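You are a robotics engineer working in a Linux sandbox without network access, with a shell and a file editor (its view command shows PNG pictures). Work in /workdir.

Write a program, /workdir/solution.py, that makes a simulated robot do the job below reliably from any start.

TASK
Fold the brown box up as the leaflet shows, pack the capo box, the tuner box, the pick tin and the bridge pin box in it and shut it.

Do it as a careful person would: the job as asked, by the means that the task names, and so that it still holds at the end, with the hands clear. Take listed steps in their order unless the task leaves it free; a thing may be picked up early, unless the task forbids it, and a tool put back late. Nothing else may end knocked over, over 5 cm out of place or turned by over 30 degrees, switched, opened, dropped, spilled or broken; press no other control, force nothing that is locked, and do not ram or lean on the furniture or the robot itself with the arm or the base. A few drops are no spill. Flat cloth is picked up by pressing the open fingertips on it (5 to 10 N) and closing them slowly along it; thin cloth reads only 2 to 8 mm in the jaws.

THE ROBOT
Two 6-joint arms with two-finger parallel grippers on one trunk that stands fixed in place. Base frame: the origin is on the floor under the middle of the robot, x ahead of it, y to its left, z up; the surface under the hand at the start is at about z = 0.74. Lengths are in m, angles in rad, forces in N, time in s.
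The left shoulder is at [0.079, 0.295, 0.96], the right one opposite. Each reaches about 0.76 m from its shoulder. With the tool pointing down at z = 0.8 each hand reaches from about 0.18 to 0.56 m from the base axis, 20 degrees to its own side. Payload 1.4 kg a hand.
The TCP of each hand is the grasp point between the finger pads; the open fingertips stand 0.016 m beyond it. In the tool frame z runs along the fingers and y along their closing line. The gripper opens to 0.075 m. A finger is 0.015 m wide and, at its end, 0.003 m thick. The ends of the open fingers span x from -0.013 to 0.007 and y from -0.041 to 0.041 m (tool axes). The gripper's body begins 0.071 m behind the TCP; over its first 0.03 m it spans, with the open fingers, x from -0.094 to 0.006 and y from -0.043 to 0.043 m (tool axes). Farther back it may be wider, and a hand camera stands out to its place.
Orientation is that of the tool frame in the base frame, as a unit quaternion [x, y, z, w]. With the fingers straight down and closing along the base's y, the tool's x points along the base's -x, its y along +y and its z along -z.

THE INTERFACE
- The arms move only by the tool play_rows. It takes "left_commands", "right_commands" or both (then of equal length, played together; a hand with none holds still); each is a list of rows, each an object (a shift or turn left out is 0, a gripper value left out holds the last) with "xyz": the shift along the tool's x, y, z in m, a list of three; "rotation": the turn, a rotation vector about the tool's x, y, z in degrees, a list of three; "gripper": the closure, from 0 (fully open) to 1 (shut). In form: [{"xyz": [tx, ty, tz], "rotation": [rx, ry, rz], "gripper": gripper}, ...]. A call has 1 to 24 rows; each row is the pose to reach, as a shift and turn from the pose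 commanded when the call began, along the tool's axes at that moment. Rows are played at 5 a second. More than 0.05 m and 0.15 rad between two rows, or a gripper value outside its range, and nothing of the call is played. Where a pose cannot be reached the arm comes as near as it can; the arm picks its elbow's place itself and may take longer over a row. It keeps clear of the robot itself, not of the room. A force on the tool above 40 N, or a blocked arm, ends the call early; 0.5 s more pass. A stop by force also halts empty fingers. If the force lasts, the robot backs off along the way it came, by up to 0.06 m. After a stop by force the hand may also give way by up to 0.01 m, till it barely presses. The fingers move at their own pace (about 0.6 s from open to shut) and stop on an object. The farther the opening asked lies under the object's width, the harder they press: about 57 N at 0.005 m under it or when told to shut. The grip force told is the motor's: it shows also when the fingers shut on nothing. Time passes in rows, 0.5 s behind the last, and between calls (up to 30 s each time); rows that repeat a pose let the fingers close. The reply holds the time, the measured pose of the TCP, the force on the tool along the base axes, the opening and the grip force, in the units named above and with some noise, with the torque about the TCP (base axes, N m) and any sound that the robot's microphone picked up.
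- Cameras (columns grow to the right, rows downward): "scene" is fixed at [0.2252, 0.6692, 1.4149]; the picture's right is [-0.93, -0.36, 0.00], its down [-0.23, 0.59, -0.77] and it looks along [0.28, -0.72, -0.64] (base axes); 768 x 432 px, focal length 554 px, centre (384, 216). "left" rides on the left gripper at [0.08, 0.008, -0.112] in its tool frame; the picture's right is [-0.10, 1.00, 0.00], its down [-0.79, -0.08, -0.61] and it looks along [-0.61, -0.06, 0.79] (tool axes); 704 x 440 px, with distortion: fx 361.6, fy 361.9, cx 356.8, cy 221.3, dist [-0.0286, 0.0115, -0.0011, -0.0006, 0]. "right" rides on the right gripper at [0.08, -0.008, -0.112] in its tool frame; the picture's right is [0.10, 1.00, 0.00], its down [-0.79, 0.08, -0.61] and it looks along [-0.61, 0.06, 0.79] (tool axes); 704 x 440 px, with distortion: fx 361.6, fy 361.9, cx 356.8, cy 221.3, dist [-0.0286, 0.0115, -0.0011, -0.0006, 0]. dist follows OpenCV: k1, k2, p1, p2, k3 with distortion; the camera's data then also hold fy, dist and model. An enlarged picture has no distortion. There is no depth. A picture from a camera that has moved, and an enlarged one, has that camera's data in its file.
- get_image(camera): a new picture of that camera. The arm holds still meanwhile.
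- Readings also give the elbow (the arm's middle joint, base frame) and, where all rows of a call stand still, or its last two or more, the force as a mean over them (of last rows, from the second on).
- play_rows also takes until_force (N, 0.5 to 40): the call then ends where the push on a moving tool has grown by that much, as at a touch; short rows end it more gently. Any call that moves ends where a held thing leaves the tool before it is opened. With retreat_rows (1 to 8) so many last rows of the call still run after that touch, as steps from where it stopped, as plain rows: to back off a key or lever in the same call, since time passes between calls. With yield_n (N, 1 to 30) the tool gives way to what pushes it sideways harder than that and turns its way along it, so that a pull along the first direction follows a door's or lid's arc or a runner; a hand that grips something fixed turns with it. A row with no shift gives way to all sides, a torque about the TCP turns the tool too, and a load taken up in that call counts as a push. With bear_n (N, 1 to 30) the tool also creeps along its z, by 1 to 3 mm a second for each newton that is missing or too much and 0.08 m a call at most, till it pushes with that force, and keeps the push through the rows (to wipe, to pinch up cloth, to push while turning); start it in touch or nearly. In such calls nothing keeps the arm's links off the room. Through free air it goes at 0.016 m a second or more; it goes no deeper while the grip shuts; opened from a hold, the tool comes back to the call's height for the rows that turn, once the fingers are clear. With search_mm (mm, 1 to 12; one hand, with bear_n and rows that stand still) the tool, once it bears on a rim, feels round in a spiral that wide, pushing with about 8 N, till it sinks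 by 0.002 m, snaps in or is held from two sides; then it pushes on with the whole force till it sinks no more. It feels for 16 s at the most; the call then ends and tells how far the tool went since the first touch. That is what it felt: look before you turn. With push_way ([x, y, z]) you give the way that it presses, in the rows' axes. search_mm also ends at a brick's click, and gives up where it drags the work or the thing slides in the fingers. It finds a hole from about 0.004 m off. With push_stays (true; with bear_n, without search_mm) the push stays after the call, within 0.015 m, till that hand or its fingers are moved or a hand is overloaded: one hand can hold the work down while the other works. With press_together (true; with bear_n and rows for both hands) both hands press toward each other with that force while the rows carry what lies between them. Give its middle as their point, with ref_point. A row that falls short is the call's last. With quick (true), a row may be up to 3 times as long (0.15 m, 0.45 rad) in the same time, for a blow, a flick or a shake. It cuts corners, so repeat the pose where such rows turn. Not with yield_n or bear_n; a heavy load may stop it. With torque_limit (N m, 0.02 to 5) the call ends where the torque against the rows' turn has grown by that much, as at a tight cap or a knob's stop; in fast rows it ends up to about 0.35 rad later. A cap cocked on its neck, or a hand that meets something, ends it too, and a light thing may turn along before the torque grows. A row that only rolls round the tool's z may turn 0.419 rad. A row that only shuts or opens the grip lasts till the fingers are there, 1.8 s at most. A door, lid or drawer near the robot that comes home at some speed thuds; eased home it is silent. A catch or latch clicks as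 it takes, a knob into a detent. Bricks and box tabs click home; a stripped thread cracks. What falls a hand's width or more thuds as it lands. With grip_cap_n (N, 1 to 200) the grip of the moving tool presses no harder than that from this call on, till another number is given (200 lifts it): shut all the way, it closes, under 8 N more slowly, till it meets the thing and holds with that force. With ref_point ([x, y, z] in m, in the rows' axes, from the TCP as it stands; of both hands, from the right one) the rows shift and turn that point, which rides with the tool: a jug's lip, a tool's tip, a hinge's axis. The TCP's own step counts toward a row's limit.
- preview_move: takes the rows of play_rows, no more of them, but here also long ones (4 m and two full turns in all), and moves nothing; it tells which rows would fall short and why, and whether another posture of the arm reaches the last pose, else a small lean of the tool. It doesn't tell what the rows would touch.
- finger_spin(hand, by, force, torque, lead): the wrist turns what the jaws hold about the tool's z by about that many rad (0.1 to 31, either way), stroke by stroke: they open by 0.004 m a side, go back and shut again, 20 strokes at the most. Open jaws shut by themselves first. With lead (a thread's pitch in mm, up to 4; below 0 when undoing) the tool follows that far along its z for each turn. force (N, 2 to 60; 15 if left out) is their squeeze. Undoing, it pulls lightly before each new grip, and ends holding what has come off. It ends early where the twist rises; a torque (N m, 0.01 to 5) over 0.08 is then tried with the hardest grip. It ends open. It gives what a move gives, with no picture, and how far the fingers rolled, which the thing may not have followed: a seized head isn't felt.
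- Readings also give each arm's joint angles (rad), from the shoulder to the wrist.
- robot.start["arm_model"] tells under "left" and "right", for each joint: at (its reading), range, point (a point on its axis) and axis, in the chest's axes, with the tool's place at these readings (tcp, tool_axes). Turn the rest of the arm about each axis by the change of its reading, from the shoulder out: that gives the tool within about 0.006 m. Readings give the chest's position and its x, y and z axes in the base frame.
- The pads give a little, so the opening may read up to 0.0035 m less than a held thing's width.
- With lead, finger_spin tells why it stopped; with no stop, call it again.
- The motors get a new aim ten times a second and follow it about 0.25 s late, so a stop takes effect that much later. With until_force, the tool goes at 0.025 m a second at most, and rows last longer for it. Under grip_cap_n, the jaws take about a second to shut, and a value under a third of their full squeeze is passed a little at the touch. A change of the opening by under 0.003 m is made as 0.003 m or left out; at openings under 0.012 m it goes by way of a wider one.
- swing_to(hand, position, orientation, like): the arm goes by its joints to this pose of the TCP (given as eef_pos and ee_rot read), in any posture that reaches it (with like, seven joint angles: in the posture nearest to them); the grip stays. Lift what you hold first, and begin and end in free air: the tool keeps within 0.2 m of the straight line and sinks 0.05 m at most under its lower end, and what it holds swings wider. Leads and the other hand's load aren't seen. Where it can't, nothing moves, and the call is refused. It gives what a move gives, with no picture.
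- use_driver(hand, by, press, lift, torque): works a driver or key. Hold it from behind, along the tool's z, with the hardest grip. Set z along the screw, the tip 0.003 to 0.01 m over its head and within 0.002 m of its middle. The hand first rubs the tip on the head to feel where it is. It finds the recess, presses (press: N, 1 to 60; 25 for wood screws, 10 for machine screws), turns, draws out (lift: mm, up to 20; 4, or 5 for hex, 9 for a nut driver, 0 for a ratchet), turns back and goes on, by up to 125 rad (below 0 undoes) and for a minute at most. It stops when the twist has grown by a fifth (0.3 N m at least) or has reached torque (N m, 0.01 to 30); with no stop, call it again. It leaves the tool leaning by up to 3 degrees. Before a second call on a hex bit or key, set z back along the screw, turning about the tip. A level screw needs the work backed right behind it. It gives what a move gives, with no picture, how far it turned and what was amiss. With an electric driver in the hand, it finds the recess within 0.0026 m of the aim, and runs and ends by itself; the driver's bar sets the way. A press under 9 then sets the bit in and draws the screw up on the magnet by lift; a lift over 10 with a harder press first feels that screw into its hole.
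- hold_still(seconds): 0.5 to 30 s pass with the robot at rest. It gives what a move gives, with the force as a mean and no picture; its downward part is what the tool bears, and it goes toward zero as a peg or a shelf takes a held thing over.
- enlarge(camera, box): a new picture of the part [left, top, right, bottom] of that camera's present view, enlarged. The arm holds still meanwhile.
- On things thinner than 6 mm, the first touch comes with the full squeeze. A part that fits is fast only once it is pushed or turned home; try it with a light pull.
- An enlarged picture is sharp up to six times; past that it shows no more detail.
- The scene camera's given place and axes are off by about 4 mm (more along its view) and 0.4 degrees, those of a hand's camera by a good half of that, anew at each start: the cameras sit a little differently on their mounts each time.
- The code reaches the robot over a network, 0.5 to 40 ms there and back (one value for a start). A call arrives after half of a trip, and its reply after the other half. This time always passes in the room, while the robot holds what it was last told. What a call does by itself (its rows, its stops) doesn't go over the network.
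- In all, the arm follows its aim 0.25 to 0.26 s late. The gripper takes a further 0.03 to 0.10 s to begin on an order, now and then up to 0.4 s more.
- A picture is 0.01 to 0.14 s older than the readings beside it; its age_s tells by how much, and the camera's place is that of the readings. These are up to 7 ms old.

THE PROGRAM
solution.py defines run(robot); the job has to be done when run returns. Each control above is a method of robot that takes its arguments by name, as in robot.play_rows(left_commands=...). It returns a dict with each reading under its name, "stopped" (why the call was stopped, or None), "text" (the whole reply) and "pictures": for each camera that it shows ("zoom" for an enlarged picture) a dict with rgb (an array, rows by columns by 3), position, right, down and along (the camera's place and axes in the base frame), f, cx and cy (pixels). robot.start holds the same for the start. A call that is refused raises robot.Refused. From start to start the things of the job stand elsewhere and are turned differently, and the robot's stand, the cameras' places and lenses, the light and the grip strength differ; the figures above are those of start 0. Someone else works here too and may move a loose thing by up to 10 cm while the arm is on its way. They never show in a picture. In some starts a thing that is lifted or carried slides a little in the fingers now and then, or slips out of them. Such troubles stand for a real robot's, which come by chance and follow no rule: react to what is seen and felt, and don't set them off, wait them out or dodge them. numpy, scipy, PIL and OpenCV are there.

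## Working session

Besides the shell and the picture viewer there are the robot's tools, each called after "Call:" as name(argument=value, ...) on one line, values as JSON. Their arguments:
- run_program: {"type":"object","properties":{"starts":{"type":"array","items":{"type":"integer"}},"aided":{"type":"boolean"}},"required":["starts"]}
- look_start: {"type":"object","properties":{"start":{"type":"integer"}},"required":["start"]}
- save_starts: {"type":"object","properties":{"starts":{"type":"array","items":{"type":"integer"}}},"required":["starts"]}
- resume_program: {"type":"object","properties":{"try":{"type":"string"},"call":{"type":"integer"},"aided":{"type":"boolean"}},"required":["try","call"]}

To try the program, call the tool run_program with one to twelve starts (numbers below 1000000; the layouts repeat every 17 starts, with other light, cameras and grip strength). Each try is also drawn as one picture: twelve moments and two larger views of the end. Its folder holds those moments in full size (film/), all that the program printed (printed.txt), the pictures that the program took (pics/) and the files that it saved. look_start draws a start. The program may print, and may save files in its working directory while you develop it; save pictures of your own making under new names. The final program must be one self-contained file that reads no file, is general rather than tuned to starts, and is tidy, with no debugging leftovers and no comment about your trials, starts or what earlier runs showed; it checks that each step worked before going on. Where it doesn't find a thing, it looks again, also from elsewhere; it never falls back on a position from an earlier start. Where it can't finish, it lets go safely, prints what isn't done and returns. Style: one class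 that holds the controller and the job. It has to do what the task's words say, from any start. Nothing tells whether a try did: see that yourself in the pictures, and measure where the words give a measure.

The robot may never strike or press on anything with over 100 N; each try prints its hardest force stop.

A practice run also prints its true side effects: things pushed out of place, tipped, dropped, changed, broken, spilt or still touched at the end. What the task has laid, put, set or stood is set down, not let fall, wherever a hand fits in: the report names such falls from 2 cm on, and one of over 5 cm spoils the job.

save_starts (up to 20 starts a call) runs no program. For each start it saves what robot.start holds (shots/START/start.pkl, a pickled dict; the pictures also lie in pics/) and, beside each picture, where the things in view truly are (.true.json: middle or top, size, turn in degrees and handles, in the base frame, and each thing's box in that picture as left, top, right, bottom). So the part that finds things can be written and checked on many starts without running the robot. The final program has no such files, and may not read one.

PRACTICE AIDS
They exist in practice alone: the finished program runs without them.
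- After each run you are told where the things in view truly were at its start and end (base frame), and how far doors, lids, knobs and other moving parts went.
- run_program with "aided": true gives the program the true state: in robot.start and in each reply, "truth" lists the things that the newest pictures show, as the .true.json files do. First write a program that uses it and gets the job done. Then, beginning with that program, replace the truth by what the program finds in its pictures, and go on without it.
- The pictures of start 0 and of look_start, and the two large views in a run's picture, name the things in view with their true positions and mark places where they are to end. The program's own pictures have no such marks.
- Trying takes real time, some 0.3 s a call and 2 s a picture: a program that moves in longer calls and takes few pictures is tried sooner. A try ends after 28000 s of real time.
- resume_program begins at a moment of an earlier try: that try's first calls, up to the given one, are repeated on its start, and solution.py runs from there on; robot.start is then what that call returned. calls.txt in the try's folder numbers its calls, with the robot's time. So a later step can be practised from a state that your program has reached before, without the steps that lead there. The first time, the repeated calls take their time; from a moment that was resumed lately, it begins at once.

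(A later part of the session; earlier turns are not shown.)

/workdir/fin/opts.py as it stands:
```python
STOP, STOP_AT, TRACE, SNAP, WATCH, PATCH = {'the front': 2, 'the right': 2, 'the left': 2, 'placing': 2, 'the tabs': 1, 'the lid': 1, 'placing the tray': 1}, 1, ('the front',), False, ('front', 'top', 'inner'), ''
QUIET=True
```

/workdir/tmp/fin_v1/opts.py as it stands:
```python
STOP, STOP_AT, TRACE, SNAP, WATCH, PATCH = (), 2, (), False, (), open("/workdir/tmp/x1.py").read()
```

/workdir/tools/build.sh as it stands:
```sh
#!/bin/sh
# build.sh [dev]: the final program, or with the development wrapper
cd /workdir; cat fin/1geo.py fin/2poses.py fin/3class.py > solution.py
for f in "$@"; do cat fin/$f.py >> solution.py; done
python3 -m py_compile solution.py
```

```bash
cd /workdir; sed -n 640,835p fin/3class.py; cat fin/9dev.py
```

```text
                    break
                spot = place[:2, 3]
        raise RuntimeError(f"the {name} is not to be found")

    def slots(self, s, name):
        """Places in the box for a thing, and what speaks against each."""
        size, own = self.things[name][1], THINGS[name][3]
        for row, side, flip in [(row, side, flip) for row in ROWS for side in (s, -s) for flip in (90, -90)]:
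            slot = self.box @ pose(np.array([row, side * (68 - size[0] / 2), 2 * HALF]) / 1000, rot("z", flip))
            room = hull(block(slot, np.add(size, (0, 8, 0)))[:, :2] * 1000)
            under = [other[1][2] for key, other in self.things.items()
                     if key != name and cv2.intersectConvexConvex(room, hull(block(*other)[:, :2] * 1000))[0] > 20]
            yield moved(slot, z=max(under, default=0)), 0.05 * (row != own) + 0.1 * (side != s) + 0.25 * bool(under)

    def in_the_way(self, t, gap):
        """How many points of a hand would be in the box's walls or lid."""
        points, count = carry(t, hand_points(gap)), 0
        for frame, corners in zip(panel_frames(self.box, self.folds)[1:], OUTLINES[1:]):
            local = carry(inv(frame), points) * 1000
            count += (inside(corners, local) & (abs(local[:, 2] - HALF) < 4)).sum()
        return count

    def plan(self, s, name, views):
        """The best way to take a thing and set it in: its merit, the tool's pose on the thing, the width held, the thing's place to be."""
        (place, size), plans, slots = self.things[name], [], list(self.slots(s, name))

        def ease(t, heights):
            angles, margins = zip(*(joints_for(s, moved(t, z=z)) for z in heights))
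            return min(*margins, *(1.9 - abs(q[5]) for q in angles), 0.3)
        for quarter, tilt in [(quarter, tilt) for quarter in range(4) for tilt in range(0, 36, 5) if size[1 - quarter % 2] < 64]:
            width = size[1 - quarter % 2]
            hold = at((0, 0, size[2] / 2 + tilt / 18), rot("z", 90 * quarter) @ lean(0, tilt), (0.0005, 0, 0.009))
            reach = min(ease(place @ hold, (0, 40)), ease(drawn_back(place @ hold, 70), (0,)))
            if reach > 0:
                points = carry(place @ hold, hand_points(width + 14))
                points = points[(points[:, 2] < TABLE + 0.075) & (abs(carry(inv(place), points)[:, :2]) > np.add(size[:2], 8) / 2000).any(1)]
                cost = 0.003 * cluttered(views, points).sum() + 0.03 * self.in_the_way(place @ hold, OPEN) + 0.08 * (quarter % 2) + tilt / 1000
                plans += [(min(reach, ease(slot @ hold, (0, 60))) - cost - against_it - 0.03 * self.in_the_way(slot @ hold, width + 5), hold, width, slot)
                          for slot, against_it in slots if ease(slot @ hold, (0, 60)) > 0]
        return max(plans, key=lambda plan: plan[0], default=(-9, None, None, None))

    def draw_near(self, s, name):
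        """Slides a thing under a fingertip toward the room beside the box."""
        place, size = self.things[name]
        middle = 1000 * self.local(s, place)[:3, 3] + (0, 0, size[2])
        way = np.array([20, 170, size[2]]) - middle
        shoulder = 1000 * self.local(s, pose((0.06, 0.3 * s, 0)))[:2, 3] - middle[:2]
        axes = rot("z", np.degrees(np.arctan2(*-shoulder[::-1]))) @ lean(0, np.interp(np.linalg.norm(shoulder), (400, 680), (5, 48)), 90)
        self.travel(s, to(at(middle + (0, 0, 60), axes), gap=0))
        self.move(s, [at(middle + (0, 0, 10), axes), to(at(middle, axes), (0, 0, -5))], rest=1)
        end = middle + way * min(1, 90 / np.linalg.norm(way))
        self.move(s, [at(end, axes), to(), to(push=SLACK), at(end + (0, 0, 70), axes)], step=10)
        self.things[name] = pose(self.placed(s, pose(end / 1000))[:3, 3] * (1, 1, 0) + (0, 0, TABLE), place[:3, :3]), size

    def pack(self, name):
        """Takes a thing, carries it low to the box, sets it down on the floor and looks that it lies there."""
        s, view = self.find(name)
        merit, hold, width, slot = self.plan(s, name, [view, *self.views])
        if merit < -0.15:
            return self.draw_near(s, name)
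        before = self.things[name][0]
        self.travel(s, drawn_back(self.local(s, before @ hold), 70))
        misfit, place, size = find_thing(self.view(s), name)
        if misfit < 2.5:
            place = place @ pose(r=rot("z", 180 * (place[:3, 0] @ before[:3, 0] < 0)))
            self.things[name] = place, size
        if misfit >= 2.5 or max(abs(place_of(inv(before) @ place)) / (0.012, 0.012, 12)) > 1:
            raise RuntimeError(f"the {name} is not where it was")
        take, put = self.local(s, place @ hold), self.local(s, slot @ hold)
        self.move(s, [to(drawn_back(take, 28), gap=width + 14)], step=20)
        self.settle(s)
        self.move(s, [take], step=10, rest=1)
        self.grip(s, name, width, force=25)
        self.lifted = {s: take}
        beside = pose((put[0, 3], max(0.15, min(take[1, 3], 0.18)), put[2, 3] + 0.03), put[:3, :3])
        self.move(s, [moved(take, z=30)])
        self.holds(s, name, width)
        spin = (joints_for(s, self.placed(s, put))[0] - joints_for(s, self.placed(s, take))[0]) @ (-1, 0, 0, 0, 0, 1)
        angle = rotvec(put[:3, :3] @ take[:3, :3].T)[2]
        angle += 2 * np.pi * np.round((spin - angle) / (2 * np.pi))
        self.move(s, [pose(blend(moved(take, z=30), beside, share)[:3, 3], turn((0, 0, share * angle)) @ take[:3, :3])
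                      for share in np.linspace(0.2, 1, 5)], step=25, swing=0.12)
        self.move(s, [moved(beside, z=28), moved(put, z=58)], step=20)
        self.settle(s)
        self.lifted = {s: put}
        self.holds(s, name, width)
        self.move(s, [moved(put, z=10), to(put, (0, 0, -1.5))], step=10, rest=1)
        self.lifted = {}
        self.move(s, [to(push=SLACK), to(gap=width + 6), to(), to(), drawn_back(put, 25), moved(drawn_back(put, 25), z=70)], step=12)
        self.things[name] = slot, size
        self.inspect(s)

    def inspect(self, s):
        """Looks into the box; what is not seen there is not packed."""
        self.travel(s, to(at((0, 30, 135), lean(0, 8, 90)), gap=OPEN))
        view = self.view(s)
        for name in [name for name in self.things if self.packed(name)]:
            misfit, place, size = find_thing(view, name)
            self.things[name] = place, size
            if misfit > 8:
                del self.things[name]

    def packed(self, name):
        if name not in self.things:
            return False
        corners = 1000 * carry(inv(self.box), block(*self.things[name]))
        return bool(np.all((corners[:, :2] > (-55, -80)) & (corners[:, :2] < (64, 80))))

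    # -------------------------------------------------------------------------------------- the job
    def tray_steps(self):
        """Steps in their order: name, whether it is seen to be done, the creases that it works, and the way to do it."""
        fold, s = self.fold, self.nearer_hand()
        flat = max(fold("side", 1), fold("side", -1)) < 9
        first = s if flat else max(HAND, key=lambda hand: fold("side", hand))
        rolled, ears = self.clicks > 0 or fold("front") > 75 and fold("top") + fold("inner") > 115, "side fear bear"
        yield "drawing the blank out", not flat or self.under_body() < 0, "", self.slide_blank, self.under_body() + 10
        for hand in (first, -first):
            name = f"the {HAND[hand]} side"  # a wall that went far enough has bent its ears back
            firm = abs(fold("fear", hand)) + abs(fold("bear", hand)) > 36 or self.tries.count(name) > 1
            yield name, rolled or firm and fold("side", hand) > 68, ears, self.fold_side, hand
        yield "placing the box", rolled or self.placed_well("placing the box"), "side", self.shift, s
        for hand in (-first, first):
            yield f"the {HAND[hand]} ears", rolled or min(fold("fear", hand), fold("bear", hand), fold("side", hand) - 12) > 68, ears, self.fold_ears, hand
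        yield "creasing the ends", rolled or (fold("top") + fold("inner") > 45 and fold("front") > 13), "side back front top inner", self.crease_ends, s
        yield "the front wall", rolled, "front top inner", self.roll_front, -s
        yield "the tabs", self.clicks > 0, "front top inner", self.latch, -s

    def lid_steps(self):
        fold, s = self.fold, self.nearer_hand()
        yield "placing the tray", self.placed_well("placing the tray"), "", self.shift, s
        yield "the lid", fold("back") > 30 and fold("lid") > 28, "back lid", self.raise_lid, -s
        for hand in HAND:
            yield f"the {HAND[hand]} wing", fold("wing", hand) > 84, "back lid wing", self.fold_wing, hand
        yield "the tuck", fold("tuck") > 38, "back lid tuck", self.fold_tuck, -s
        yield "squaring the front wall", "squaring the front wall" in self.tries, "", self.square_front, s

    def packing_steps(self):
        yield "placing the open box", self.things or self.placed_well("placing the open box"), "", self.shift, self.nearer_hand()
        for name in THINGS:
            yield f"packing the {name}", self.packed(name), "", self.pack, name

    def shutting_steps(self):
        back, lid = self.fold("back"), self.fold("lid")
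        yield "shutting the lid", back > 80 and back + lid > 172, "back lid wing tuck", self.shut, -self.nearer_hand()

    def nearer_hand(self):
        return 1 if self.box[1, 3] > 0 else -1

    def placed_well(self, name):
        """Whether another place would be little better; the more so if the box has just been placed."""
        return self.station()[1] < (120 if name in self.tries[-1:] else 40 if name in self.tries else 12)

    def again(self):
        """Whether the present step has been tried before."""
        return self.tries[-1] in self.tries[:-1]

    def attempt(self, name, step, *arguments):
        """Runs a step; on trouble both hands let go."""
        try:
            step(*arguments)
            return True
        except RuntimeError as trouble:
            print(f"Trouble with {name}: {trouble}")
            self.let_go()
            return False

    def work(self):
        """Goes through the stages; within each it always does the first step that is not seen to be done."""
        self.look()
        while self.stages:
            todo = [step for step in getattr(self, self.stages[0])() if not step[1]]
            if not todo:
                self.stages.pop(0)
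                continue
            name, _, creases, step, argument = todo[0]
            if self.tries.count(name) > 5:
                raise RuntimeError(f"{name} failed again and again")
            self.tries.append(name)
            self.worked = creases.split()
            self.attempt(name, step, argument)
            self.look()

    def run(self):
        try:
            if not any(self.attempt("the calibration", self.calibrate) for _ in range(3)):
                raise RuntimeError("the arms could not be calibrated")
            self.work()
            print("The box is folded, packed and shut.")
        except RuntimeError as trouble:
            print(f"Gave up: {trouble}. Not done:", ", ".join(step[0] for stage in self.stages for step in getattr(self, stage)() if not step[1]))


def run(robot):
    BoxPacker(robot).run()


# ================================================================================ development wrapper
import glob, pickle, time as _time, traceback
QUIET = False
exec(open("/workdir/fin/opts.py").read())
NAMES = {"left side": ("side", 1), "right side": ("side", -1), "left front ear": ("fear", 1), "right front ear": ("fear", -1),
         "left back ear": ("bear", 1), "right back ear": ("bear", -1), "front wall": ("front", 0), "wall top": ("top", 0),
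         "inner wall": ("inner", 0), "back wall": ("back", 0), "lid": ("lid", 0), "left lid wing": ("wing", 1), "right lid wing": ("wing", -1),
         "lid flap": ("tuck", 0)}


LOG, _print = open("log.txt", "w"), print


def print(*a, **k):
    _print(*a, **k, file=LOG, flush=True)
    if not QUIET or str(a[0]).startswith(("Trouble", "Gave", "The box", "end", "TRIES", "stop", "no state")): _print(*a, **k)


def short(c):
    return {1: "L", -1: "R", 0: ""}[c[1]] + c[0]


class Dev(BoxPacker):
    calls, trace, truths, troubles = 0, False, {}, ()

    def call(self, control, **arguments):
        self.calls += 1
        reply = super().call(control, **arguments)
        for line in reply["text"].split("\n"):
            if "heard" in line or "short by" in line: print("   >> call %d t=%.1f" % (self.calls, reply["time"]), line[:150])
        if reply["stopped"]: print("   >> call %d t=%.1f stopped:" % (self.calls, reply["time"]), reply["stopped"][:110])
        return reply

    def truth(self):
        out = {}
        for t in self.last.get("truth") or []:
            n = t["name"]
            if n == "brown box": out["box"] = np.array([*t["centre"], (t["yaw"] + 90 + 90) % 180 - 90, t["tilt"]])
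            elif n.startswith("brown box") and "now" in t: out[NAMES.get(n[10:], (n[10:], 0))] = t["now"]
            elif n in THINGS: out[n] = np.array([*t["centre"], t["yaw"], t["tilt"]])
        return out

    def state(self, label=""):
        T = self.truth()
        b = T.get("box")
        print(label, "c%d t=%.0f" % (self.calls, self.last["time"]), "" if b is None else "box %.0f %.0f z%.0f yaw %.0f tilt %.0f" % (*(1000 * b[:3]), *b[3:]),
              " ".join("%s=%.0f" % (short(c), T[c]) for c in T if isinstance(c, tuple) and abs(T[c]) > 1.5 and (not WATCH or c[0] in WATCH)))

    def tell(self, s):
        t = self.local(s, self.tool(s))
        return "%s tip %s err %s gap %.1f" % (HAND[s][0], (carry(t, TIP) * 1000).round(0), ((carry(t, TIP) - carry(self.here(s), TIP)) * 1000).round(0), self.opening(s))

    def move(self, s, mine, others=(), **options):
        super().move(s, mine, others, **options)
        if self.trace:
            line = traceback.extract_stack()[-2]
            self.state("  %s:%d" % (line.name, line.lineno))
            print("        ", self.tell(1), "|", self.tell(-1))
            if SNAP and line.name != "travel": self.zoom()

    def zoom(self, w=300):
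        c = self.scene
        d = carry(self.box, (0.02, 0, 0.03)) - c["position"]; z = d @ c["along"]
        x, y = c["cx"] + c["f"] * (d @ c["right"]) / z, c["cy"] + c["f"] * (d @ c["down"]) / z
        x, y = np.clip(x, w / 2, 768 - w / 2), np.clip(y, w * .28, 432 - w * .28)
        self.calls += 1
        self.robot.enlarge(camera="scene", box=[int(x - w / 2), int(y - w * .28), int(x + w / 2), int(y + w * .28)])

    def calibrate(self):
        t0 = _time.process_time()
        super().calibrate()
        print("calibrated t=%.0f cpu %.1f" % (self.last["time"], _time.process_time() - t0), "box", (place_of(self.box) * (1000, 1000, 1)).round(1))
        for s in HAND:
            e = self.errors[s]
            print("  ", HAND[s], np.degrees(e[:6]).round(1), (1000 * e[6:9]).round(1), np.degrees(e[9:12]).round(2), (1000 * e[12:]).round(1))

    def look(self):
        keep = {k: v for k, v in vars(self).items() if k not in ("robot", "views", "last", "trace")}
        keep["last"] = {k: v for k, v in self.last.items() if k != "pictures"}
        pickle.dump(keep, open("state_%d_%.2f.pkl" % (self.calls, self.last["time"]), "wb"))
        resume, t0 = self.calls, _time.process_time()
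        super().look()
        T = self.truth()
        text = " ".join("%s=%.0f%s" % (short(c), self.folds[c], "(%.0f)" % T[c] if c in T and abs(T[c] - self.folds[c]) > 3 else "")
                        for c in CREASES if abs(self.folds[c]) > 3 or abs(T.get(c, 0)) > 3)
        p = place_of(self.box) * (1000, 1000, 1)
        off = "" if "box" not in T else " off %.0f %.0f %.0f" % tuple(p - T["box"][[0, 1, 3]] * (1000, 1000, 1))
        text = " ".join("%s=%.0f%s" % (short(c), self.folds[c], "(%.0f)" % T[c] if c in T and abs(T[c] - self.folds[c]) > 2 else "")
                        for c in CREASES if (c[0] in self.worked and max(abs(self.folds[c]), abs(T.get(c, 0))) > 3) or abs(T.get(c, self.folds[c]) - self.folds[c]) > 10)
        print("  look[%d] t=%.0f box %.0f %.0f %.0f%s %s" % (resume, self.last["time"], *p, off, text))

    def find(self, name):
        s, view = super().find(name)
        T, p = self.truth().get(name), self.things[name]
        print("   found", HAND[s], (place_of(p[0]) * (1000, 1000, 1)).round(0), p[1], "true", None if T is None else (T * (1000, 1000, 1000, 1, 1)).round(0))
        return s, view

    def plan(self, s, name, views):
        merit, hold, width, slot = result = super().plan(s, name, views)
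        if hold is not None: print("   plan %.2f" % merit, "width", width, "tool z", hold[:3, 2].round(2), "slot", (place_of(inv(self.box) @ slot) * (1000, 1000, 1)).round(0), "z %.0f" % (1000 * (slot[2, 3] - TABLE)))
        return result

    def inspect(self, s):
        super().inspect(s)
        T = self.truth()
        for name in THINGS:
            if name in self.things or name in T:
                est = (place_of(inv(self.box) @ self.things[name][0]) * (1000, 1000, 1)).round(0) if name in self.things else None
                true = None
                if name in T and "box" in T:
                    true = np.r_[1000 * carry(inv(lying(*T["box"][[0, 1, 3]])), T[name][:3]), (T[name][3] - T["box"][3]) % 180, T[name][4]].round(0)
                if self.packed(name) or (true is not None and abs(true[1]) < 90): print("   inspect", name, est, self.packed(name), "true", true)

    def attempt(self, name, step, *arguments):
        if any(name.startswith(k) and max(1, self.tries.count(name)) >= (STOP[k] if isinstance(STOP, dict) else STOP_AT) for k in STOP): raise SystemExit("stop before " + name)
        print("== %s %s" % (name, "" if not arguments or isinstance(arguments[0], str) else "%+.0f" % arguments[0]))
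        self.trace = any(name.startswith(t) for t in TRACE)
        result = super().attempt(name, step, *arguments)
        if not result: self.troubles += (name,)
        self.trace = False
        return result

    def run(self):
        if self.robot.start["time"] < 0.5:
            self.scene = {k: v for k, v in self.robot.start["pictures"]["scene"].items() if k != "rgb"}
            return super().run()
        try:
            self.work()
            print("The box is folded, packed and shut.")
        except RuntimeError as trouble:
            print("Gave up:", trouble)


def run(robot):
    np.set_printoptions(suppress=True, linewidth=200)
    if robot.start["time"] < 0.5:
        packer = Dev(robot)
    else:
        for f in sorted(glob.glob("/workdir/runs/*/state_*.pkl"), reverse=True):
            if abs(float(f.split("_")[-1][:-4]) - robot.start["time"]) > 1.5: continue
            keep = pickle.load(open(f, "rb"))
            if np.allclose(keep["last"]["left_joint angles"], robot.start["left_joint angles"], atol=0.012) and np.allclose(keep["last"]["right_joint angles"], robot.start["right_joint angles"], atol=0.012):
                print("state", f[14:]); break
        else:
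            return print("no state for", robot.start["time"])
        packer = Dev.__new__(Dev)
        vars(packer).update(keep, robot=robot, views=[])
        packer.last = {**keep["last"], **robot.start}
        vars(packer).pop("trace", None)
        if isinstance(packer.tries, dict): packer.tries, packer.lifted = [k for k, v in packer.tries.items() for _ in range(v)], {}
        if "stages" not in keep: packer.stages, packer.worked = ["tray_steps", "lid_steps", "packing_steps", "shutting_steps"], {c[0] for c in packer.worked}
    try:
        exec(PATCH, {**globals(), "packer": packer, "robot": robot})
        packer.run()
    except SystemExit as e:
        print(e)
    packer.state("end")
    print("TRIES", {k: packer.tries.count(k) for k in packer.tries if packer.tries.count(k) > 1}, "troubles", packer.troubles)
    LOG.close()
```

```bash
cd /workdir; sh tools/build.sh; wc -l solution.py; cp -r fin tmp/fin_v2
```

```text
1436 solution.py
```

Call:
run_program(starts=[1])

```text
start 1: the program ran to its end; ended at 670 s after 413 calls; force stops 0; side effects: none; picture: runs/098_start1/film.png
truly, at the start (base frame, m): brown box middle [0.463, 0.014, 0.741], turned -99.0 degrees; capo box middle [0.412, 0.232, 0.749], turned -27.0 degrees; brown box inside top [0.465, 0.014, 0.743], turned -99.0 degrees; tuner box middle [0.37, -0.255, 0.749], turned 92.0 degrees; pick tin middle [0.611, 0.182, 0.748], turned -154.0 degrees; bridge pin box middle [0.57, -0.189, 0.748], turned -2.0 degrees; brown box left front ear middle [0.386, 0.136, 0.741], turned to -0.0 degrees (shut 90.0, open 0.0); brown box inner wall middle [0.321, 0.035, 0.741], turned to 0.0 degrees (shut 90.0, open 0.0); brown box wall top middle [0.347, 0.031, 0.741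], turned to -0.0 degrees (shut 90.0, open 0.0); brown box front wall middle [0.372, 0.028, 0.741], turned to -0.0 degrees (shut 90.0, open 0.0); brown box left side middle [0.479, 0.122, 0.741], turned to 0.0 degrees (shut 90.0, open 0.0); patch lead middle [0.353, -0.45, 0.743]; power lead middle [0.353, -0.538, 0.743]; power lead middle [0.353, -0.362, 0.743]; brown box right front ear middle [0.353, -0.08, 0.741], turned to -0.0 degrees (shut 90.0, open 0.0); patch plug middle [0.47, -0.471, 0.747], turned -90.0 degrees
truly, at the end (base frame, m): brown box middle [0.382, -0.004, 0.741], turned -89.0 degrees; brown box right lid wing middle [0.388, -0.086, 0.769], turned to 91.0 degrees (shut 90.0, open 0.0); brown box left lid wing middle [0.385, 0.078, 0.769], turned to 89.5 degrees (shut 90.0, open 0.0); brown box right side middle [0.384, -0.091, 0.764], turned to 89.9 degrees (shut 90.0, open 0.0); brown box left side middle [0.38, 0.083, 0.764], turned to 89.3 degrees (shut 90.0, open 0.0); brown box right front ear middle [0.318, -0.064, 0.764], turned to 89.6 degrees (shut 90.0, open 0.0); brown box left front ear middle [0.315, 0.052, 0.764], turned to 89.6 degrees (shut 90.0, open 0.0); brown box wall top middle [0.316, -0.006, 0.787], turned to 83.7 degrees (shut 90.0, open 0.0); brown box lid middle [0.389, -0.004, 0.786], turned to 93.5 degrees (shut 90.0, open 0.0); brown box lid flap middle [0.324, -0.006, 0.767], turned to 86.1 degrees (shut 90.0, open 0.0); brown box inner wall middle [0.32, -0.006, 0.765], turned to 95.3 degrees (shut 90.0, open 0.0); brown box front wall middle [0.313, -0.006, 0.764], turned to 89.4 degrees (shut 90.0, open 0.0); brown box back wall middle [0.452, -0.003, 0.764], turned to 87.2 degrees (shut 90.0, open 0.0);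 power lead middle [0.353, -0.362, 0.743]; power plug middle [0.46, -0.341, 0.746], turned -90.0 degrees; power plug middle [0.46, -0.383, 0.746], turned -90.0 degrees
truly, parts that move: brown box left front ear turns from 90 (shut) to 0 (open) degrees: -0 at the start, -78.5 to 159.8 on the way, 89.6 at the end; brown box inner wall turns from 90 (shut) to 0 (open) degrees: 0 at the start, -1.1 to 133.3 on the way, 95.3 at the end; brown box wall top turns from 90 (shut) to 0 (open) degrees: -0 at the start, -1.1 to 85.8 on the way, 83.7 at the end; brown box front wall turns from 90 (shut) to 0 (open) degrees: -0 at the start, -5.6 to 90.7 on the way, 89.4 at the end; brown box left side turns from 90 (shut) to 0 (open) degrees: 0 at the start, 0 to 160.8 on the way, 89.3 at the end; brown box right front ear turns from 90 (shut) to 0 (open) degrees: -0 at the start, -77.6 to 159.5 on the way, 89.6 at the end; brown box right side turns from 90 (shut) to 0 (open) degrees: 0 at the start, 0 to 160.6 on the way, 89.9 at the end; brown box back wall turns from 90 (shut) to 0 (open) degrees: -0 at the start, -0.5 to 90.6 on the way, 87.2 at the end
The box is folded, packed and shut.
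```

View /workdir/runs/098_start1/film.png

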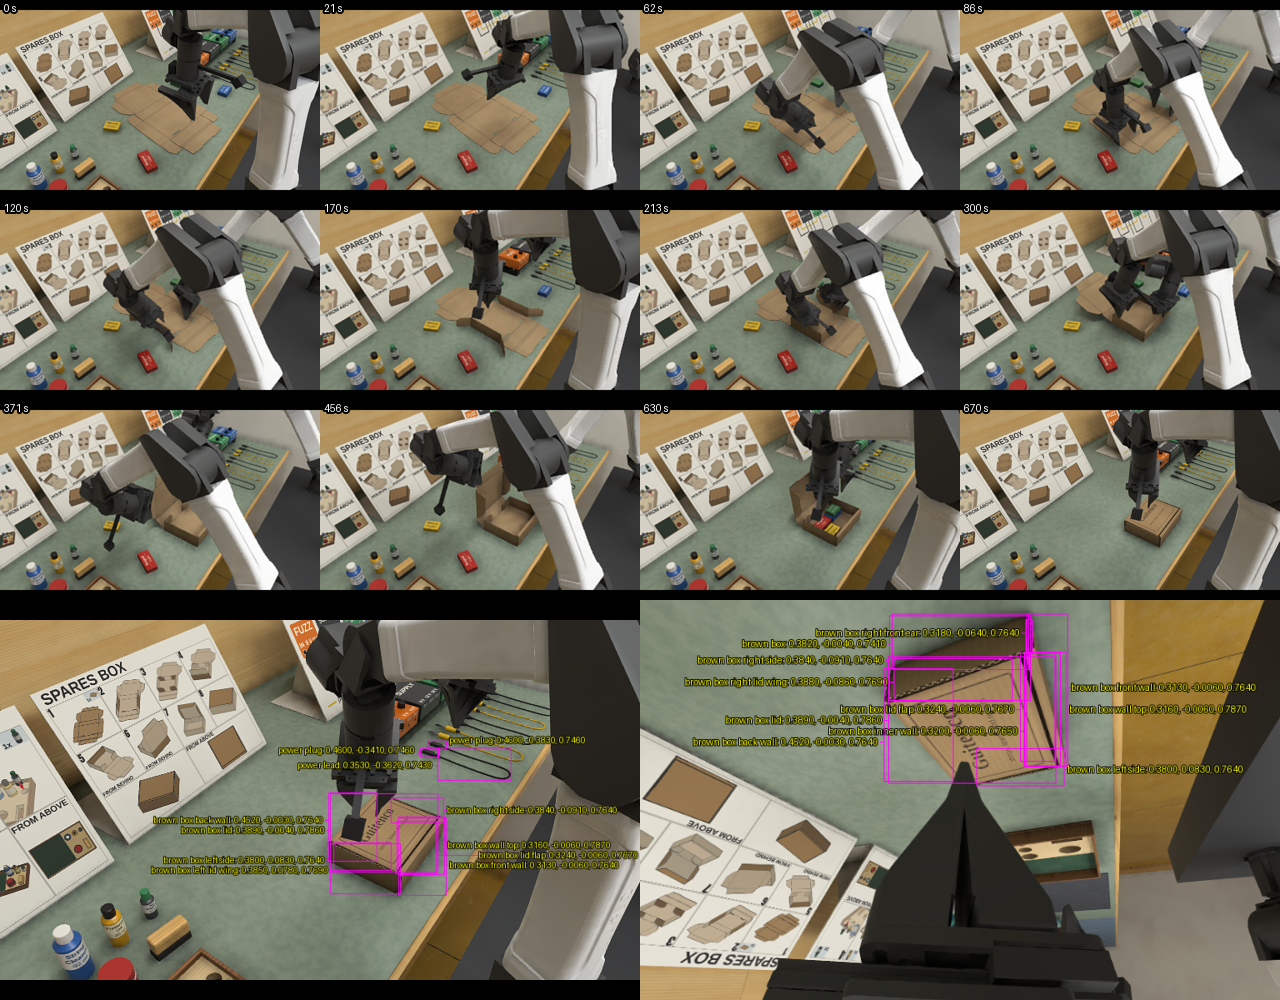

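```bash
cd /workdir; sed -n '/packing the capo/,$p' runs/093_start5/log.txt | cut -c1-220 | head -70; echo ------; sed -n '/packing the capo/,$p' runs/093_start12/log.txt | cut -c1-220 | head -50
```

```text
== packing the capo box 
   found left [456. 193.  88.] (72, 36, 18) true [453. 193. 749. -90.   0.]
   plan 0.30 width 36 tool z [ 0.  0. -1.] slot [-26.  32.  90.] z 3
   inspect capo box [-28.  32.  90.] True true [-29.  33.  12.  91.   0.]
  look[295] t=510 box 387 -4 -0 off 2 -2 -0 top=70(84)
== packing the tuner box 
   found right [ 409. -321.    5.] (62, 40, 18) true [ 411. -316.  749.    5.    0.]
   plan 0.29 width 40 tool z [ 0.09  0.   -1.  ] slot [ 23. -37.  90.] z 3
   inspect capo box [-27.  36.  90.] True true [-29.  33.  12.  91.   0.]
   inspect tuner box [ 20. -35.  91.] True true [ 19. -37.  12.  91.   0.]
  look[318] t=541 box 386 -4 0 off 1 -2 0 top=70(84)
== packing the pick tin 
   found left [239. 211. 147.] (55, 40, 16) true [238. 211. 748. 145.   0.]
   plan 0.27 width 40 tool z [-0.09  0.   -1.  ] slot [23. 40. 90.] z 3
   >> call 338 t=567.2 left hand out of reach, approached as far as the arm can: row 3 (row 3: the arm would meet the robot's body; short by 0.005 m and 0.0 rad)
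Trouble with packing the pick tin: a pose was out of reach
   >> call 342 t=573.5 left hand out of reach, approached as far as the arm can: row 4 (row 4: the arm would meet the robot's body; short by 0.013 m and 0.017 rad)
   >> call 343 t=574.8 left hand out of reach, approached as far as the arm can: row 4 (row 4: the arm would meet the robot's body; short by 0.013 m and 0.017 rad)
  look[345] t=579 box 386 -4 -0 off 1 -2 -0 top=69(84)
== packing the pick tin 
   found left [240. 211. 145.] (55, 40, 16) true [238. 211. 748. 145.   0.]
   plan 0.27 width 40 tool z [-0.09  0.   -1.  ] slot [23. 40. 90.] z 3
   >> call 358 t=590.6 left hand out of reach, approached as far as the arm can: row 3 (row 3: the arm would meet the robot's body; short by 0.004 m and 0.0 rad)
Trouble with packing the pick tin: a pose was out of reach
   >> call 362 t=596.9 left hand out of reach, approached as far as the arm can: row 4 (row 4: the arm would meet the robot's body; short by 0.013 m and 0.017 rad)
   >> call 363 t=598.2 left hand out of reach, approached as far as the arm can: row 4 (row 4: the arm would meet the robot's body; short by 0.013 m and 0.017 rad)
  look[365] t=602 box 386 -4 -0 off 1 -2 -0 top=68(84)
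== packing the pick tin 
   found left [240. 211. 145.] (55, 40, 16) true [238. 211. 748. 145.   0.]
   plan 0.27 width 40 tool z [-0.09  0.   -1.  ] slot [23. 40. 90.] z 3
   >> call 375 t=612.2 left hand out of reach, approached as far as the arm can: row 3 (row 3: the arm would meet the robot's body; short by 0.005 m and 0.0 rad)
Trouble with packing the pick tin: a pose was out of reach
   >> call 379 t=618.7 left hand out of reach, approached as far as the arm can: row 4 (row 4: the arm would meet the robot's body; short by 0.012 m and 0.017 rad)
   >> call 380 t=620.0 left hand out of reach, approached as far as the arm can: row 4 (row 4: the arm would meet the robot's body; short by 0.01 m and 0.017 rad)
  look[382] t=624 box 387 -4 0 off 2 -2 0 top=66(84)
== packing the pick tin 
   found left [240. 211. -33.] (55, 40, 16) true [238. 211. 748. 145.   0.]
   plan 0.27 width 40 tool z [ 0.09  0.   -1.  ] slot [ 23.  41. -90.] z 3
   >> call 394 t=635.2 left hand out of reach, approached as far as the arm can: row 3 (row 3: the arm would meet the robot's body; short by 0.005 m and 0.0 rad)
Trouble with packing the pick tin: a pose was out of reach
   >> call 398 t=641.4 left hand out of reach, approached as far as the arm can: row 4 (row 4: the arm would meet the robot's body; short by 0.012 m and 0.017 rad)
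   >> call 399 t=642.8 left hand out of reach, approached as far as the arm can: row 4 (row 4: the arm would meet the robot's body; short by 0.013 m and 0.017 rad)
  look[401] t=646 box 387 -4 -0 off 2 -2 -0 top=64(84)
== packing the pick tin 
   found left [240. 212. 145.] (55, 40, 16) true [238. 211. 748. 145.   0.]
   plan 0.26 width 40 tool z [-0.09  0.   -1.  ] slot [23. 41. 90.] z 3
   >> call 415 t=659.5 left hand out of reach, approached as far as the arm can: row 3 (row 3: the arm would meet the robot's body; short by 0.004 m and 0.0 rad)
Trouble with packing the pick tin: a pose was out of reach
   >> call 419 t=665.8 left hand out of reach, approached as far as the arm can: row 4 (row 4: the arm would meet the robot's body; short by 0.013 m and 0.017 rad)
  look[423] t=675 box 386 -4 0 off 1 -2 0 top=62(84)
== packing the pick tin 
   found left [250. 231. 126.] (55, 40, 16) true [247. 231. 748. 127.   0.]
   plan 0.28 width 40 tool z [-0.09  0.   -1.  ] slot [23. 40. 90.] z 3
   inspect capo box [-26.  33.  90.] True true [-29.  33.  12.  91.   0.]
   inspect tuner box [ 21. -39.  89.] True true [ 19. -37.  12.  91.   0.]
   inspect pick tin [22. 42. 89.] True true [20. 43. 11. 91.  0.]
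  look[448] t=707 box 386 -4 -0 off 1 -2 -0 top=62(84)
== packing the bridge pin box 
   found right [ 415. -207.   51.] (50, 36, 16) true [ 415. -203.  748.   52.    0.]
   plan 0.18 width 50 tool z [-0.   -0.17 -0.98] slot [-26. -43.  90.] z 3
Trouble with packing the bridge pin box: the bridge pin box is not in the right hand
  look[475] t=746 box 387 -4 0 off 2 -2 0 top=61(84)
== packing the bridge pin box 
   found right [ 358. -268.   53.] (50, 36, 16) true [ 362. -264.  748.   54.    0.]
   plan 0.20 width 50 tool z [ 0.  0. -1.] slot [-26. -43.  90.] z 3
   inspect capo box [-27.  36.  91.] True true [-29.  33.  12.  91.   0.]
   inspect tuner box [ 21. -35.  91.] True true [ 19. -37.  12.  91.   0.]
   inspect pick tin [22. 45. 92.] True true [20. 42. 11. 91.  0.]
   inspect bridge pin box [-26. -44.  90.] True true [-28. -46.  11.  90.   0.]
  look[503] t=786 box 386 -4 -0 off 1 -2 -0 top=61(84)
------
== packing the capo box 
   found left [277. 134.  49.] (72, 36, 18) true [281. 127. 749.  48.   0.]
   plan 0.30 width 36 tool z [ 0.  0. -1.] slot [-26.  32. -90.] z 3
Trouble with packing the capo box: the capo box is not where it was
  look[323] t=576 box 384 -18 -1 off -1 9 2 top=98(84)
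== packing the capo box 
   found left [251.  61.  50.] (72, 36, 18) true [255.  54. 749.  48.   0.]
   plan 0.27 width 36 tool z [ 0.  0. -1.] slot [-26.  32.  90.] z 3
   >> call 334 t=588.7 left hand out of reach, approached as far as the arm can: row 1 (row 1: the arm would meet the robot's body; short by 0.01 m and 0.0 rad)
Trouble with packing the capo box: a pose was out of reach
  look[341] t=603 box 384 -19 -1 off -1 8 2 top=98(84)
== packing the capo box 
   found left [254.  60.  49.] (72, 36, 18) true [255.  54. 749.  48.   0.]
   plan 0.27 width 36 tool z [ 0.  0. -1.] slot [-26.  32.  90.] z 3
   >> call 349 t=610.8 left hand out of reach, approached as far as the arm can: row 1 (row 1: the arm would meet the robot's body; short by 0.008 m and 0.0 rad)
Trouble with packing the capo box: a pose was out of reach
  look[356] t=626 box 384 -18 -1 off -1 9 2 top=99(84) Lwing=98(88)
== packing the capo box 
   found left [254.  60.  49.] (72, 36, 18) true [255.  54. 749.  48.   0.]
   plan 0.27 width 36 tool z [ 0.  0. -1.] slot [-26.  32.  90.] z 3
   >> call 364 t=633.0 left hand out of reach, approached as far as the arm can: row 1 (row 1: the arm would meet the robot's body; short by 0.009 m and 0.0 rad)
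Trouble with packing the capo box: a pose was out of reach
  look[371] t=648 box 385 -17 -1 off -0 10 2 top=99(84) Lwing=98(88)
== packing the capo box 
   found left [253.  60.  49.] (72, 36, 18) true [255.  54. 749.  48.   0.]
   plan 0.27 width 36 tool z [ 0.  0. -1.] slot [-26.  32.  90.] z 3
   >> call 379 t=655.0 left hand out of reach, approached as far as the arm can: row 1 (row 1: the arm would meet the robot's body; short by 0.008 m and 0.0 rad)
Trouble with packing the capo box: a pose was out of reach
  look[386] t=670 box 385 -18 -1 off -0 9 2 top=99(84) Lwing=98(88)
== packing the capo box 
   found left [254.  60.  49.] (72, 36, 18) true [255.  54. 749.  48.   0.]
   plan 0.27 width 36 tool z [ 0.  0. -1.] slot [-26.  32.  90.] z 3
   >> call 394 t=676.8 left hand out of reach, approached as far as the arm can: row 1 (row 1: the arm would meet the robot's body; short by 0.007 m and 0.0 rad)
Trouble with packing the capo box: a pose was out of reach
  look[401] t=692 box 384 -19 -1 off -1 8 2 top=99(84) Lwing=98(88)
Gave up: packing the capo box failed again and again. Not done: packing the capo box, packing the tuner box, packing the pick tin, packing the bridge pin box, shutting the lid
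end c404 t=692 box 385 -27 z741 yaw -3 tilt 0 Rwing=90 Lwing=88 Lside=89 Rside=90 Lfear=90 tuck=50 Rfear=90 top=84 Lbear=88 Rbear=86
TRIES {'the right wing': 2, 'packing the capo box': 6} troubles ('the right wing', 'packing the capo box', 'packing the capo box', 'packing the capo box', 'packing the capo box', 'packing the capo box', 'packing the capo
```

```bash
cd /workdir; sed -n '/packing the bridge/,$p' runs/093_start10/log.txt | cut -c1-220 | head -40; cat tools/dry2.py
```

```text
== packing the bridge pin box 
   found right [ 333. -277.   50.] (50, 36, 16) true [ 356. -279.  748.   49.    0.]
   plan 0.30 width 36 tool z [ 0.  0. -1.] slot [-26. -43.  90.] z 3
   >> call 414 t=672.5 right hand out of reach, approached as far as the arm can: row 1 (row 1: the arm would meet the other arm; short by 0.004 m and 0.017 rad)
Trouble with packing the bridge pin box: a pose was out of reach
  look[421] t=686 box 381 21 2 off -22 3 1 top=105(83) Rwing=98(88)
== shutting the lid -1
   >> call 425 t=689.2 stopped: stopped in row 12 (right hand): the force on the tool passed its limit at 40 N (the readings are from after th
Trouble with shutting the lid: stopped in row 12 (right hand): the force on the tool passed its limit at 40 N (the readings are from after the stop); the commanded pose is now the measured one
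  look[432] t=705 box 381 21 2 off -22 3 1 top=106(83) back=31 lid=45 tuck=48 Lwing=90 Rwing=101(88)
== shutting the lid -1
   >> call 436 t=708.6 stopped: stopped in row 12 (right hand): the force on the tool passed its limit at 40 N (the readings are from after th
Trouble with shutting the lid: stopped in row 12 (right hand): the force on the tool passed its limit at 40 N (the readings are from after the stop); the commanded pose is now the measured one
  look[443] t=724 box 381 21 2 off -22 3 1 top=107(83) back=32 lid=45 tuck=48 Lwing=91 Rwing=104(88)
== shutting the lid -1
   >> call 448 t=730.3 stopped: stopped in row 9 (right hand): the force on the tool passed its limit at 40 N (the readings are from after the
Trouble with shutting the lid: stopped in row 9 (right hand): the force on the tool passed its limit at 40 N (the readings are from after the stop); the commanded pose is now the measured one
  look[455] t=745 box 383 23 2 off -22 3 1 top=108(83) back=36 lid=46 tuck=49 Lwing=90 Rwing=105(88)
== shutting the lid -1
  look[481] t=780 box 380 25 1 off -22 4 1 top=108(82) back=89 lid=91(94) tuck=88 Lwing=89 Rwing=103(88)
The box is folded, packed and shut.
end c484 t=780 box 402 21 z741 yaw 0 tilt 0 Rwing=88 Lwing=89 Rside=89 Lside=90 Rfear=90 Lfear=90 top=82 lid=94 Lbear=89 Rbear=90
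TRIES {'drawing the blank out': 3, 'placing the box': 2, 'shutting the lid': 4} troubles ('packing the bridge pin box', 'shutting the lid', 'shutting the lid', 'shutting the lid')
# kinematic dry run of the steps; import and call trial()
import sys, pickle, numpy as np
G={}; exec(''.join(open('/workdir/fin/%s.py'%f).read() for f in ('1geo','2poses','3class')),G); globals().update(G)
START=pickle.load(open('/workdir/shots/0/start.pkl','rb'))
LAY=[(.412,.05,6),(.463,.014,-9),(.346,.003,7),(.424,.08,10),(.331,.044,-7),(.425,.002,1),(.39,-.003,-8),(.432,.007,14),(.301,.048,-10),(.429,-.022,19),(.343,-.073,16),(.366,-.052,10),(.356,-.105,-14),(.42,-.018,-3),(.381,-.081,-5),(.355,-.131,13),(.365,-.007,-20)]
def apart(one, two):
    (a, ra), (b, rb) = one, two
    u, v, w = (a[:, 1] - a[:, 0])[:, None], (b[:, 1] - b[:, 0])[None], a[:, None, 0] - b[None, :, 0]
    uu, uv, vv, uw, vw = ((x * y).sum(-1) for x, y in ((u, u), (u, v), (v, v), (u, w), (v, w)))
    s = np.clip((uv * vw - vv * uw) / (uu * vv - uv * uv + 1e-14), 0, 1)
    t = np.clip((uv * s + vw) / vv, 0, 1)
    s = np.clip((uv * t - uw) / uu, 0, 1)
    return (np.linalg.norm(w + s[..., None] * u - t[..., None] * v, axis=-1) - ra[:, None] - rb).min()
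BODY=np.array([(x, y, z) for x in (-0.094, 0.006) for y in (-0.043, 0.043) for z in (-0.071, -0.1)] + [(x, y, -0.12 + z) for x in (0.066, 0.11) for y in (-0.02, 0.02) for z in (-0.02, 0.02)])
class Fake:
    Refused=KeyError
    start=START
class Dry(BoxPacker):
    def __init__(s,box):
        super().__init__(Fake()); s.box=lying(*box); s.t=0; s.tries=["x"]; s.reset(); s.intravel=False; s.now={}
        for h in HAND: s.goal[h]=s.placed(h,s.lookout(h)); s.now[h]=s.goal[h]; s.gap[h]=0
    def reset(s): s.w=dict(reach=(9,),j6=(9,),arms=(9,),plate=(9,),hit=(9,),low=(9,)); s.n=0
    def note(s,k,v,*info):
        if v<s.w[k][0]: s.w[k]=(v,s.line,*info)
    def joints(s,h): return joints_for(h,s.now[h])[0] if hasattr(s,'now') else super().joints(h)
    def aim(s,h,t,push,lead=0): return t
    def settle(s,*h): pass
    def holds(s,*a): pass
    def call(s,c,**k): s.t+=1.5
    def in_short_rows(s,r,g): return r,g
    def travel(s,*a):
        s.intravel=True; super().travel(*a); s.intravel=False
    def play(s,rows,gaps):
        f=sys._getframe()
        while f.f_code.co_name in('play','move','travel'): f=f.f_back
        s.line='%s:%d'%(f.f_code.co_name,f.f_lineno)
        n=len(next(iter(rows.values()))); s.t+=n/5+.5*np.ceil(n/24); fr=panel_frames(s.box,s.folds)
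        for k in range(0,n):
            for h in rows: s.now[h]=rows[h][k]
            if k%2 and k<n-1: continue
            g={h:gaps[h][k] if h in gaps else s.gap[h] for h in HAND}; Q={h:joints_for(h,s.now[h]) for h in HAND}
            s.note('arms',apart(*[shell(h,Q[h][0],g[h]) for h in HAND]))
            for h in rows:
                q,m=Q[h]; s.note('reach',m,h,q.round(2)); s.note('j6',2.059-abs(q[5]),h)
                p=carry(s.now[h],np.vstack([finger_points(g[h])[::3],BODY]))
                s.note('plate',np.maximum(p[:,0]-0.166,p[:,2]-0.875).min(),h)
                if s.intravel:
                    s.note('low',p[:,2].min()-TABLE,h)
                    for F,o,part in zip(fr,OUTLINES,PARTS):
                        l=carry(inv(F),p)*1000; i=inside(o,l)
                        if i.any(): s.note('hit',abs(l[i,2]-1.4).min()/1000,h,part)
    def look(s): s.travel(1,*(to(s.lookout(h),gap=0) for h in HAND))
def prepared(box,stage):
    d=Dry(box)
    for h in HAND:
        if stage>=1: d.expect(h,side=18)
        if stage>=2: d.expect(h,side=86,fear=-22,bear=-22)
        if stage>=3: d.expect(h,side=87,fear=85,bear=85)
        if stage>=4: d.expect(back=15,front=20,inner=59)
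        if stage>=5: d.expect(front=89,top=82,inner=97); d.clicks=2
        if stage>=6: d.expect(back=45,lid=42)
        if stage>=8: d.expect(h,wing=92)
        if stage>=9: d.expect(tuck=50)
    return d
STAGE=dict(first=0,second=1,fold_ears=2,crease_ends=3,roll_front=4,latch=5,raise_lid=5,wing1=6,wing2=7,fold_tuck=8,shut=9)
def trial(box,op,s):
    d=prepared(box,STAGE[op])
    if op=='wing2': d.expect(-s,wing=92)
    getattr(d,dict(first='fold_side',second='fold_side',wing1='fold_wing',wing2='fold_wing').get(op,op))(s); d.look()
    return d
def brief(d):
    w=d.w; return '%5.2f %4.2f %3.0f %4.0f'%(w['reach'][0],w['j6'][0],w['arms'][0]*1000,w['plate'][0]*1000)
if __name__=='__main__':
    np.set_printoptions(suppress=True)
    if sys.argv[1]=='one':
        box=[float(x) for x in sys.argv[2:5]]
        for op in sys.argv[5:] or STAGE:
            d=trial(box,op,1); print(op,'t=%.0f'%d.t,*['%s %.3f %s;'%(k,v[0],' '.join(map(str,v[1:]))) for k,v in d.w.items()])
    else:
        ops=sys.argv[1:]; print('reach j6 arms plate:',*ops)
        for k,b in enumerate(LAY): print('%2d %.3f %6.3f %3d'%(k,*b),*['| '+' / '.join(brief(trial(b,op,s)) for s in HAND) for op in ops])
```

```bash
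cd /workdir; ls runs/093_start10 | head -20; ls runs/093_start10/film; grep -n "^42[0-9]\|^43[0-2]" runs/093_start10/calls.txt | cut -c1-200; grep -A3 calibrated runs/093_start*/log.txt | cut -c1-170 | grep -v "^--" | grep -v look; cat tools/ed.py
```

```text
calls.txt
film
film.png
log.txt
pics
printed.txt
solution.py
state_108_203.90.pkl
state_121_234.10.pkl
state_130_247.20.pkl
state_143_278.30.pkl
state_159_316.00.pkl
state_191_365.40.pkl
state_200_378.00.pkl
state_216_408.60.pkl
state_242_445.00.pkl
state_271_483.00.pkl
state_283_505.20.pkl
state_295_525.80.pkl
state_304_538.60.pkl
00_0s.png
01_21s.png
02_64s.png
03_92s.png
04_140s.png
05_179s.png
06_253s.png
07_319s.png
08_443s.png
09_550s.png
10_717s.png
11_780s.png
420:420 683.0 s swing_to
421:421 683.7 s swing_to
422:422 685.7 s play_rows
423:423 685.7 s get_image
424:424 685.7 s get_image
425:425 689.2 s play_rows
426:426 690.1 s play_rows
427:427 693.2 s play_rows
428:428 695.1 s play_rows
429:429 697.9 s play_rows
430:430 701.4 s play_rows
431:431 702.1 s swing_to
432:432 702.9 s swing_to
runs/093_start10/log.txt:calibrated t=72 cpu 8.3 box [322.  -70.3  16.5]
runs/093_start10/log.txt-   left [-0.8 -1.7  1.3  4.9  0.5  1.4] [1.1 0.4 4.4] [-0.07 -0.13 -0.04] [ 0.6 -3.3 -5.8]
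runs/093_start10/log.txt-   right [-0.1 -1.5  0.7  3.7 -1.2 -3.4] [-0.2  1.1  3.8] [0.25 0.3  0.01] [-0.2  3.1 -4.7]
runs/093_start12/log.txt:calibrated t=74 cpu 8.8 box [355.9 -96.9 -13.1]
runs/093_start12/log.txt-   left [-2.  -1.6  0.8  1.8 -1.2 -0.2] [ 0.8  0.4 -0.7] [-0.22 -0.13  0.01] [ 1.6 -2.  -4.8]
runs/093_start12/log.txt-   right [ 1.2 -1.2  0.5 -2.3  0.3  1.2] [-1.6  0.7  2.5] [-0.21 -0.13 -0.11] [-1.5  1.7 -0.4]
runs/093_start15/log.txt:calibrated t=75 cpu 8.8 box [ 350.  -135.4   12.7]
runs/093_start15/log.txt-   left [-0.2 -1.5  0.6 -0.6 -1.8 -3.3] [0.6 0.7 4.1] [-0.15 -0.19 -0.03] [-0.3 -4.  -2.8]
runs/093_start15/log.txt-   right [-1.3 -1.4  0.7  0.8  0.1 -2.1] [0.6 2.1 0.8] [-0.06  0.21 -0.03] [ 0.3  3.9 -1. ]
runs/093_start3/log.txt:calibrated t=73 cpu 8.9 box [416.2  82.6  11. ]
runs/093_start3/log.txt-   left [-0.8 -1.7  0.7  2.4  1.1  1.5] [-2.7 -1.3  2.2] [ 0.05 -0.22  0.07] [ 1.1 -4.9 -4.6]
runs/093_start3/log.txt-   right [ 1.1 -1.9  0.5 -0.   1.8 -3.3] [-1.5  0.8  1.3] [-0.22  0.03 -0.13] [-1.   4.6 -5.7]
runs/093_start4/log.txt:calibrated t=73 cpu 8.8 box [329.7  41.4  -7.2]
runs/093_start4/log.txt-   left [-0.3 -1.6  1.3 -1.8 -1.3 -2.2] [-0.7  2.7  3.1] [ 0.25 -0.18  0.1 ] [-1.5 -3.7 -0.5]
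runs/093_start4/log.txt-   right [-0.1 -1.7  0.8  0.2  1.6 -3.1] [ 1.1 -1.3  2.4] [ 0.4   0.23 -0.05] [ 1.4  4.2 -3. ]
runs/093_start5/log.txt:calibrated t=72 cpu 8.9 box [426.7  -0.2   1. ]
runs/093_start5/log.txt-   left [-0.1 -1.5  0.7 -1.8 -0.3 -1. ] [-0.6  0.8 -0.5] [-0.44  0.11  0.32] [-0.5 -2.1 -1.1]
runs/093_start5/log.txt-   right [-0.8 -1.8  0.7 -0.6 -0.7 -1.3] [-2.4  1.4 -1.1] [0.09 0.19 0.12] [ 0.4  2.2 -3.6]
runs/093_start7/log.txt:calibrated t=72 cpu 9.2 box [427.9   9.1  14.3]
runs/093_start7/log.txt-   left [-0.4 -1.4  0.7  0.6  0.6  0.2] [1.1 2.2 2.9] [-0.01 -0.1  -0.02] [ 0.1 -2.6 -3. ]
runs/093_start7/log.txt-   right [-0.2 -2.   0.6  0.2 -0.9 -1.3] [1.3 0.7 5.4] [ 0.16  0.31 -0.05] [-0.1  2.7 -5.8]
runs/093_start9/log.txt:calibrated t=72 cpu 8.5 box [423.1 -25.3  18.4]
runs/093_start9/log.txt-   left [ 0.6 -1.4  0.8 -0.4  1.  -3.7] [ 2.1 -1.4 -3.9] [-0.28  0.17  0.16] [-0.3 -5.9 -1.8]
runs/093_start9/log.txt-   right [-0.5 -2.1  0.6  1.6  1.3 -2.6] [ 3.5 -0.6  2.8] [-0.02  0.31 -0.15] [ 0.5  6.  -6.9]
import re
class Ed:
    def __init__(s,p): s.p='/workdir/fin/'+p; s.t=open(s.p).read()
    def sub(s,a,b,n=1):
        assert s.t.count(a)>=1,a
        assert n!=1 or s.t.count(a)==1,('many',a)
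        s.t=s.t.replace(a,b); s.save()
    def method(s,name,new):
        m=re.search(r'    def %s\(self.*?(?=\n    def |\n    # ---|\n\n\ndef )'%name,s.t,re.S); assert m,name
        s.t=s.t[:m.start()]+new.rstrip('\n')+('\n' if new else '')+s.t[m.end()+(0 if new else 1):]; s.save()
    def func(s,name,new):
        m=re.search(r'\ndef %s\(.*?(?=\n\n\n|\Z)'%name,s.t,re.S); assert m,name
        s.t=s.t[:m.start()]+('\n'+new.strip('\n') if new else '')+s.t[m.end()+(0 if new else 2):]
        s.t=s.t.rstrip('\n')+'\n'; s.save()
    def before(s,name,new):
        s.sub('    def %s(self'%name,new.rstrip('\n')+'\n\n    def %s(self'%name)
    def save(s): open(s.p,'w').write(s.t)
G,P,C,D=Ed('1geo.py'),Ed('2poses.py'),Ed('3class.py'),Ed('9dev.py')
def opts(STOP=(),AT=1,TRACE=(),SNAP=False,WATCH=(),PATCH=''):
    open('/workdir/fin/opts.py','w').write('STOP, STOP_AT, TRACE, SNAP, WATCH, PATCH = %r, %r, %r, %r, %r, %r\n'%(STOP,AT,TRACE,SNAP,WATCH,PATCH))
def build():
    import os; os.system('sh /workdir/tools/build.sh 9dev')
```

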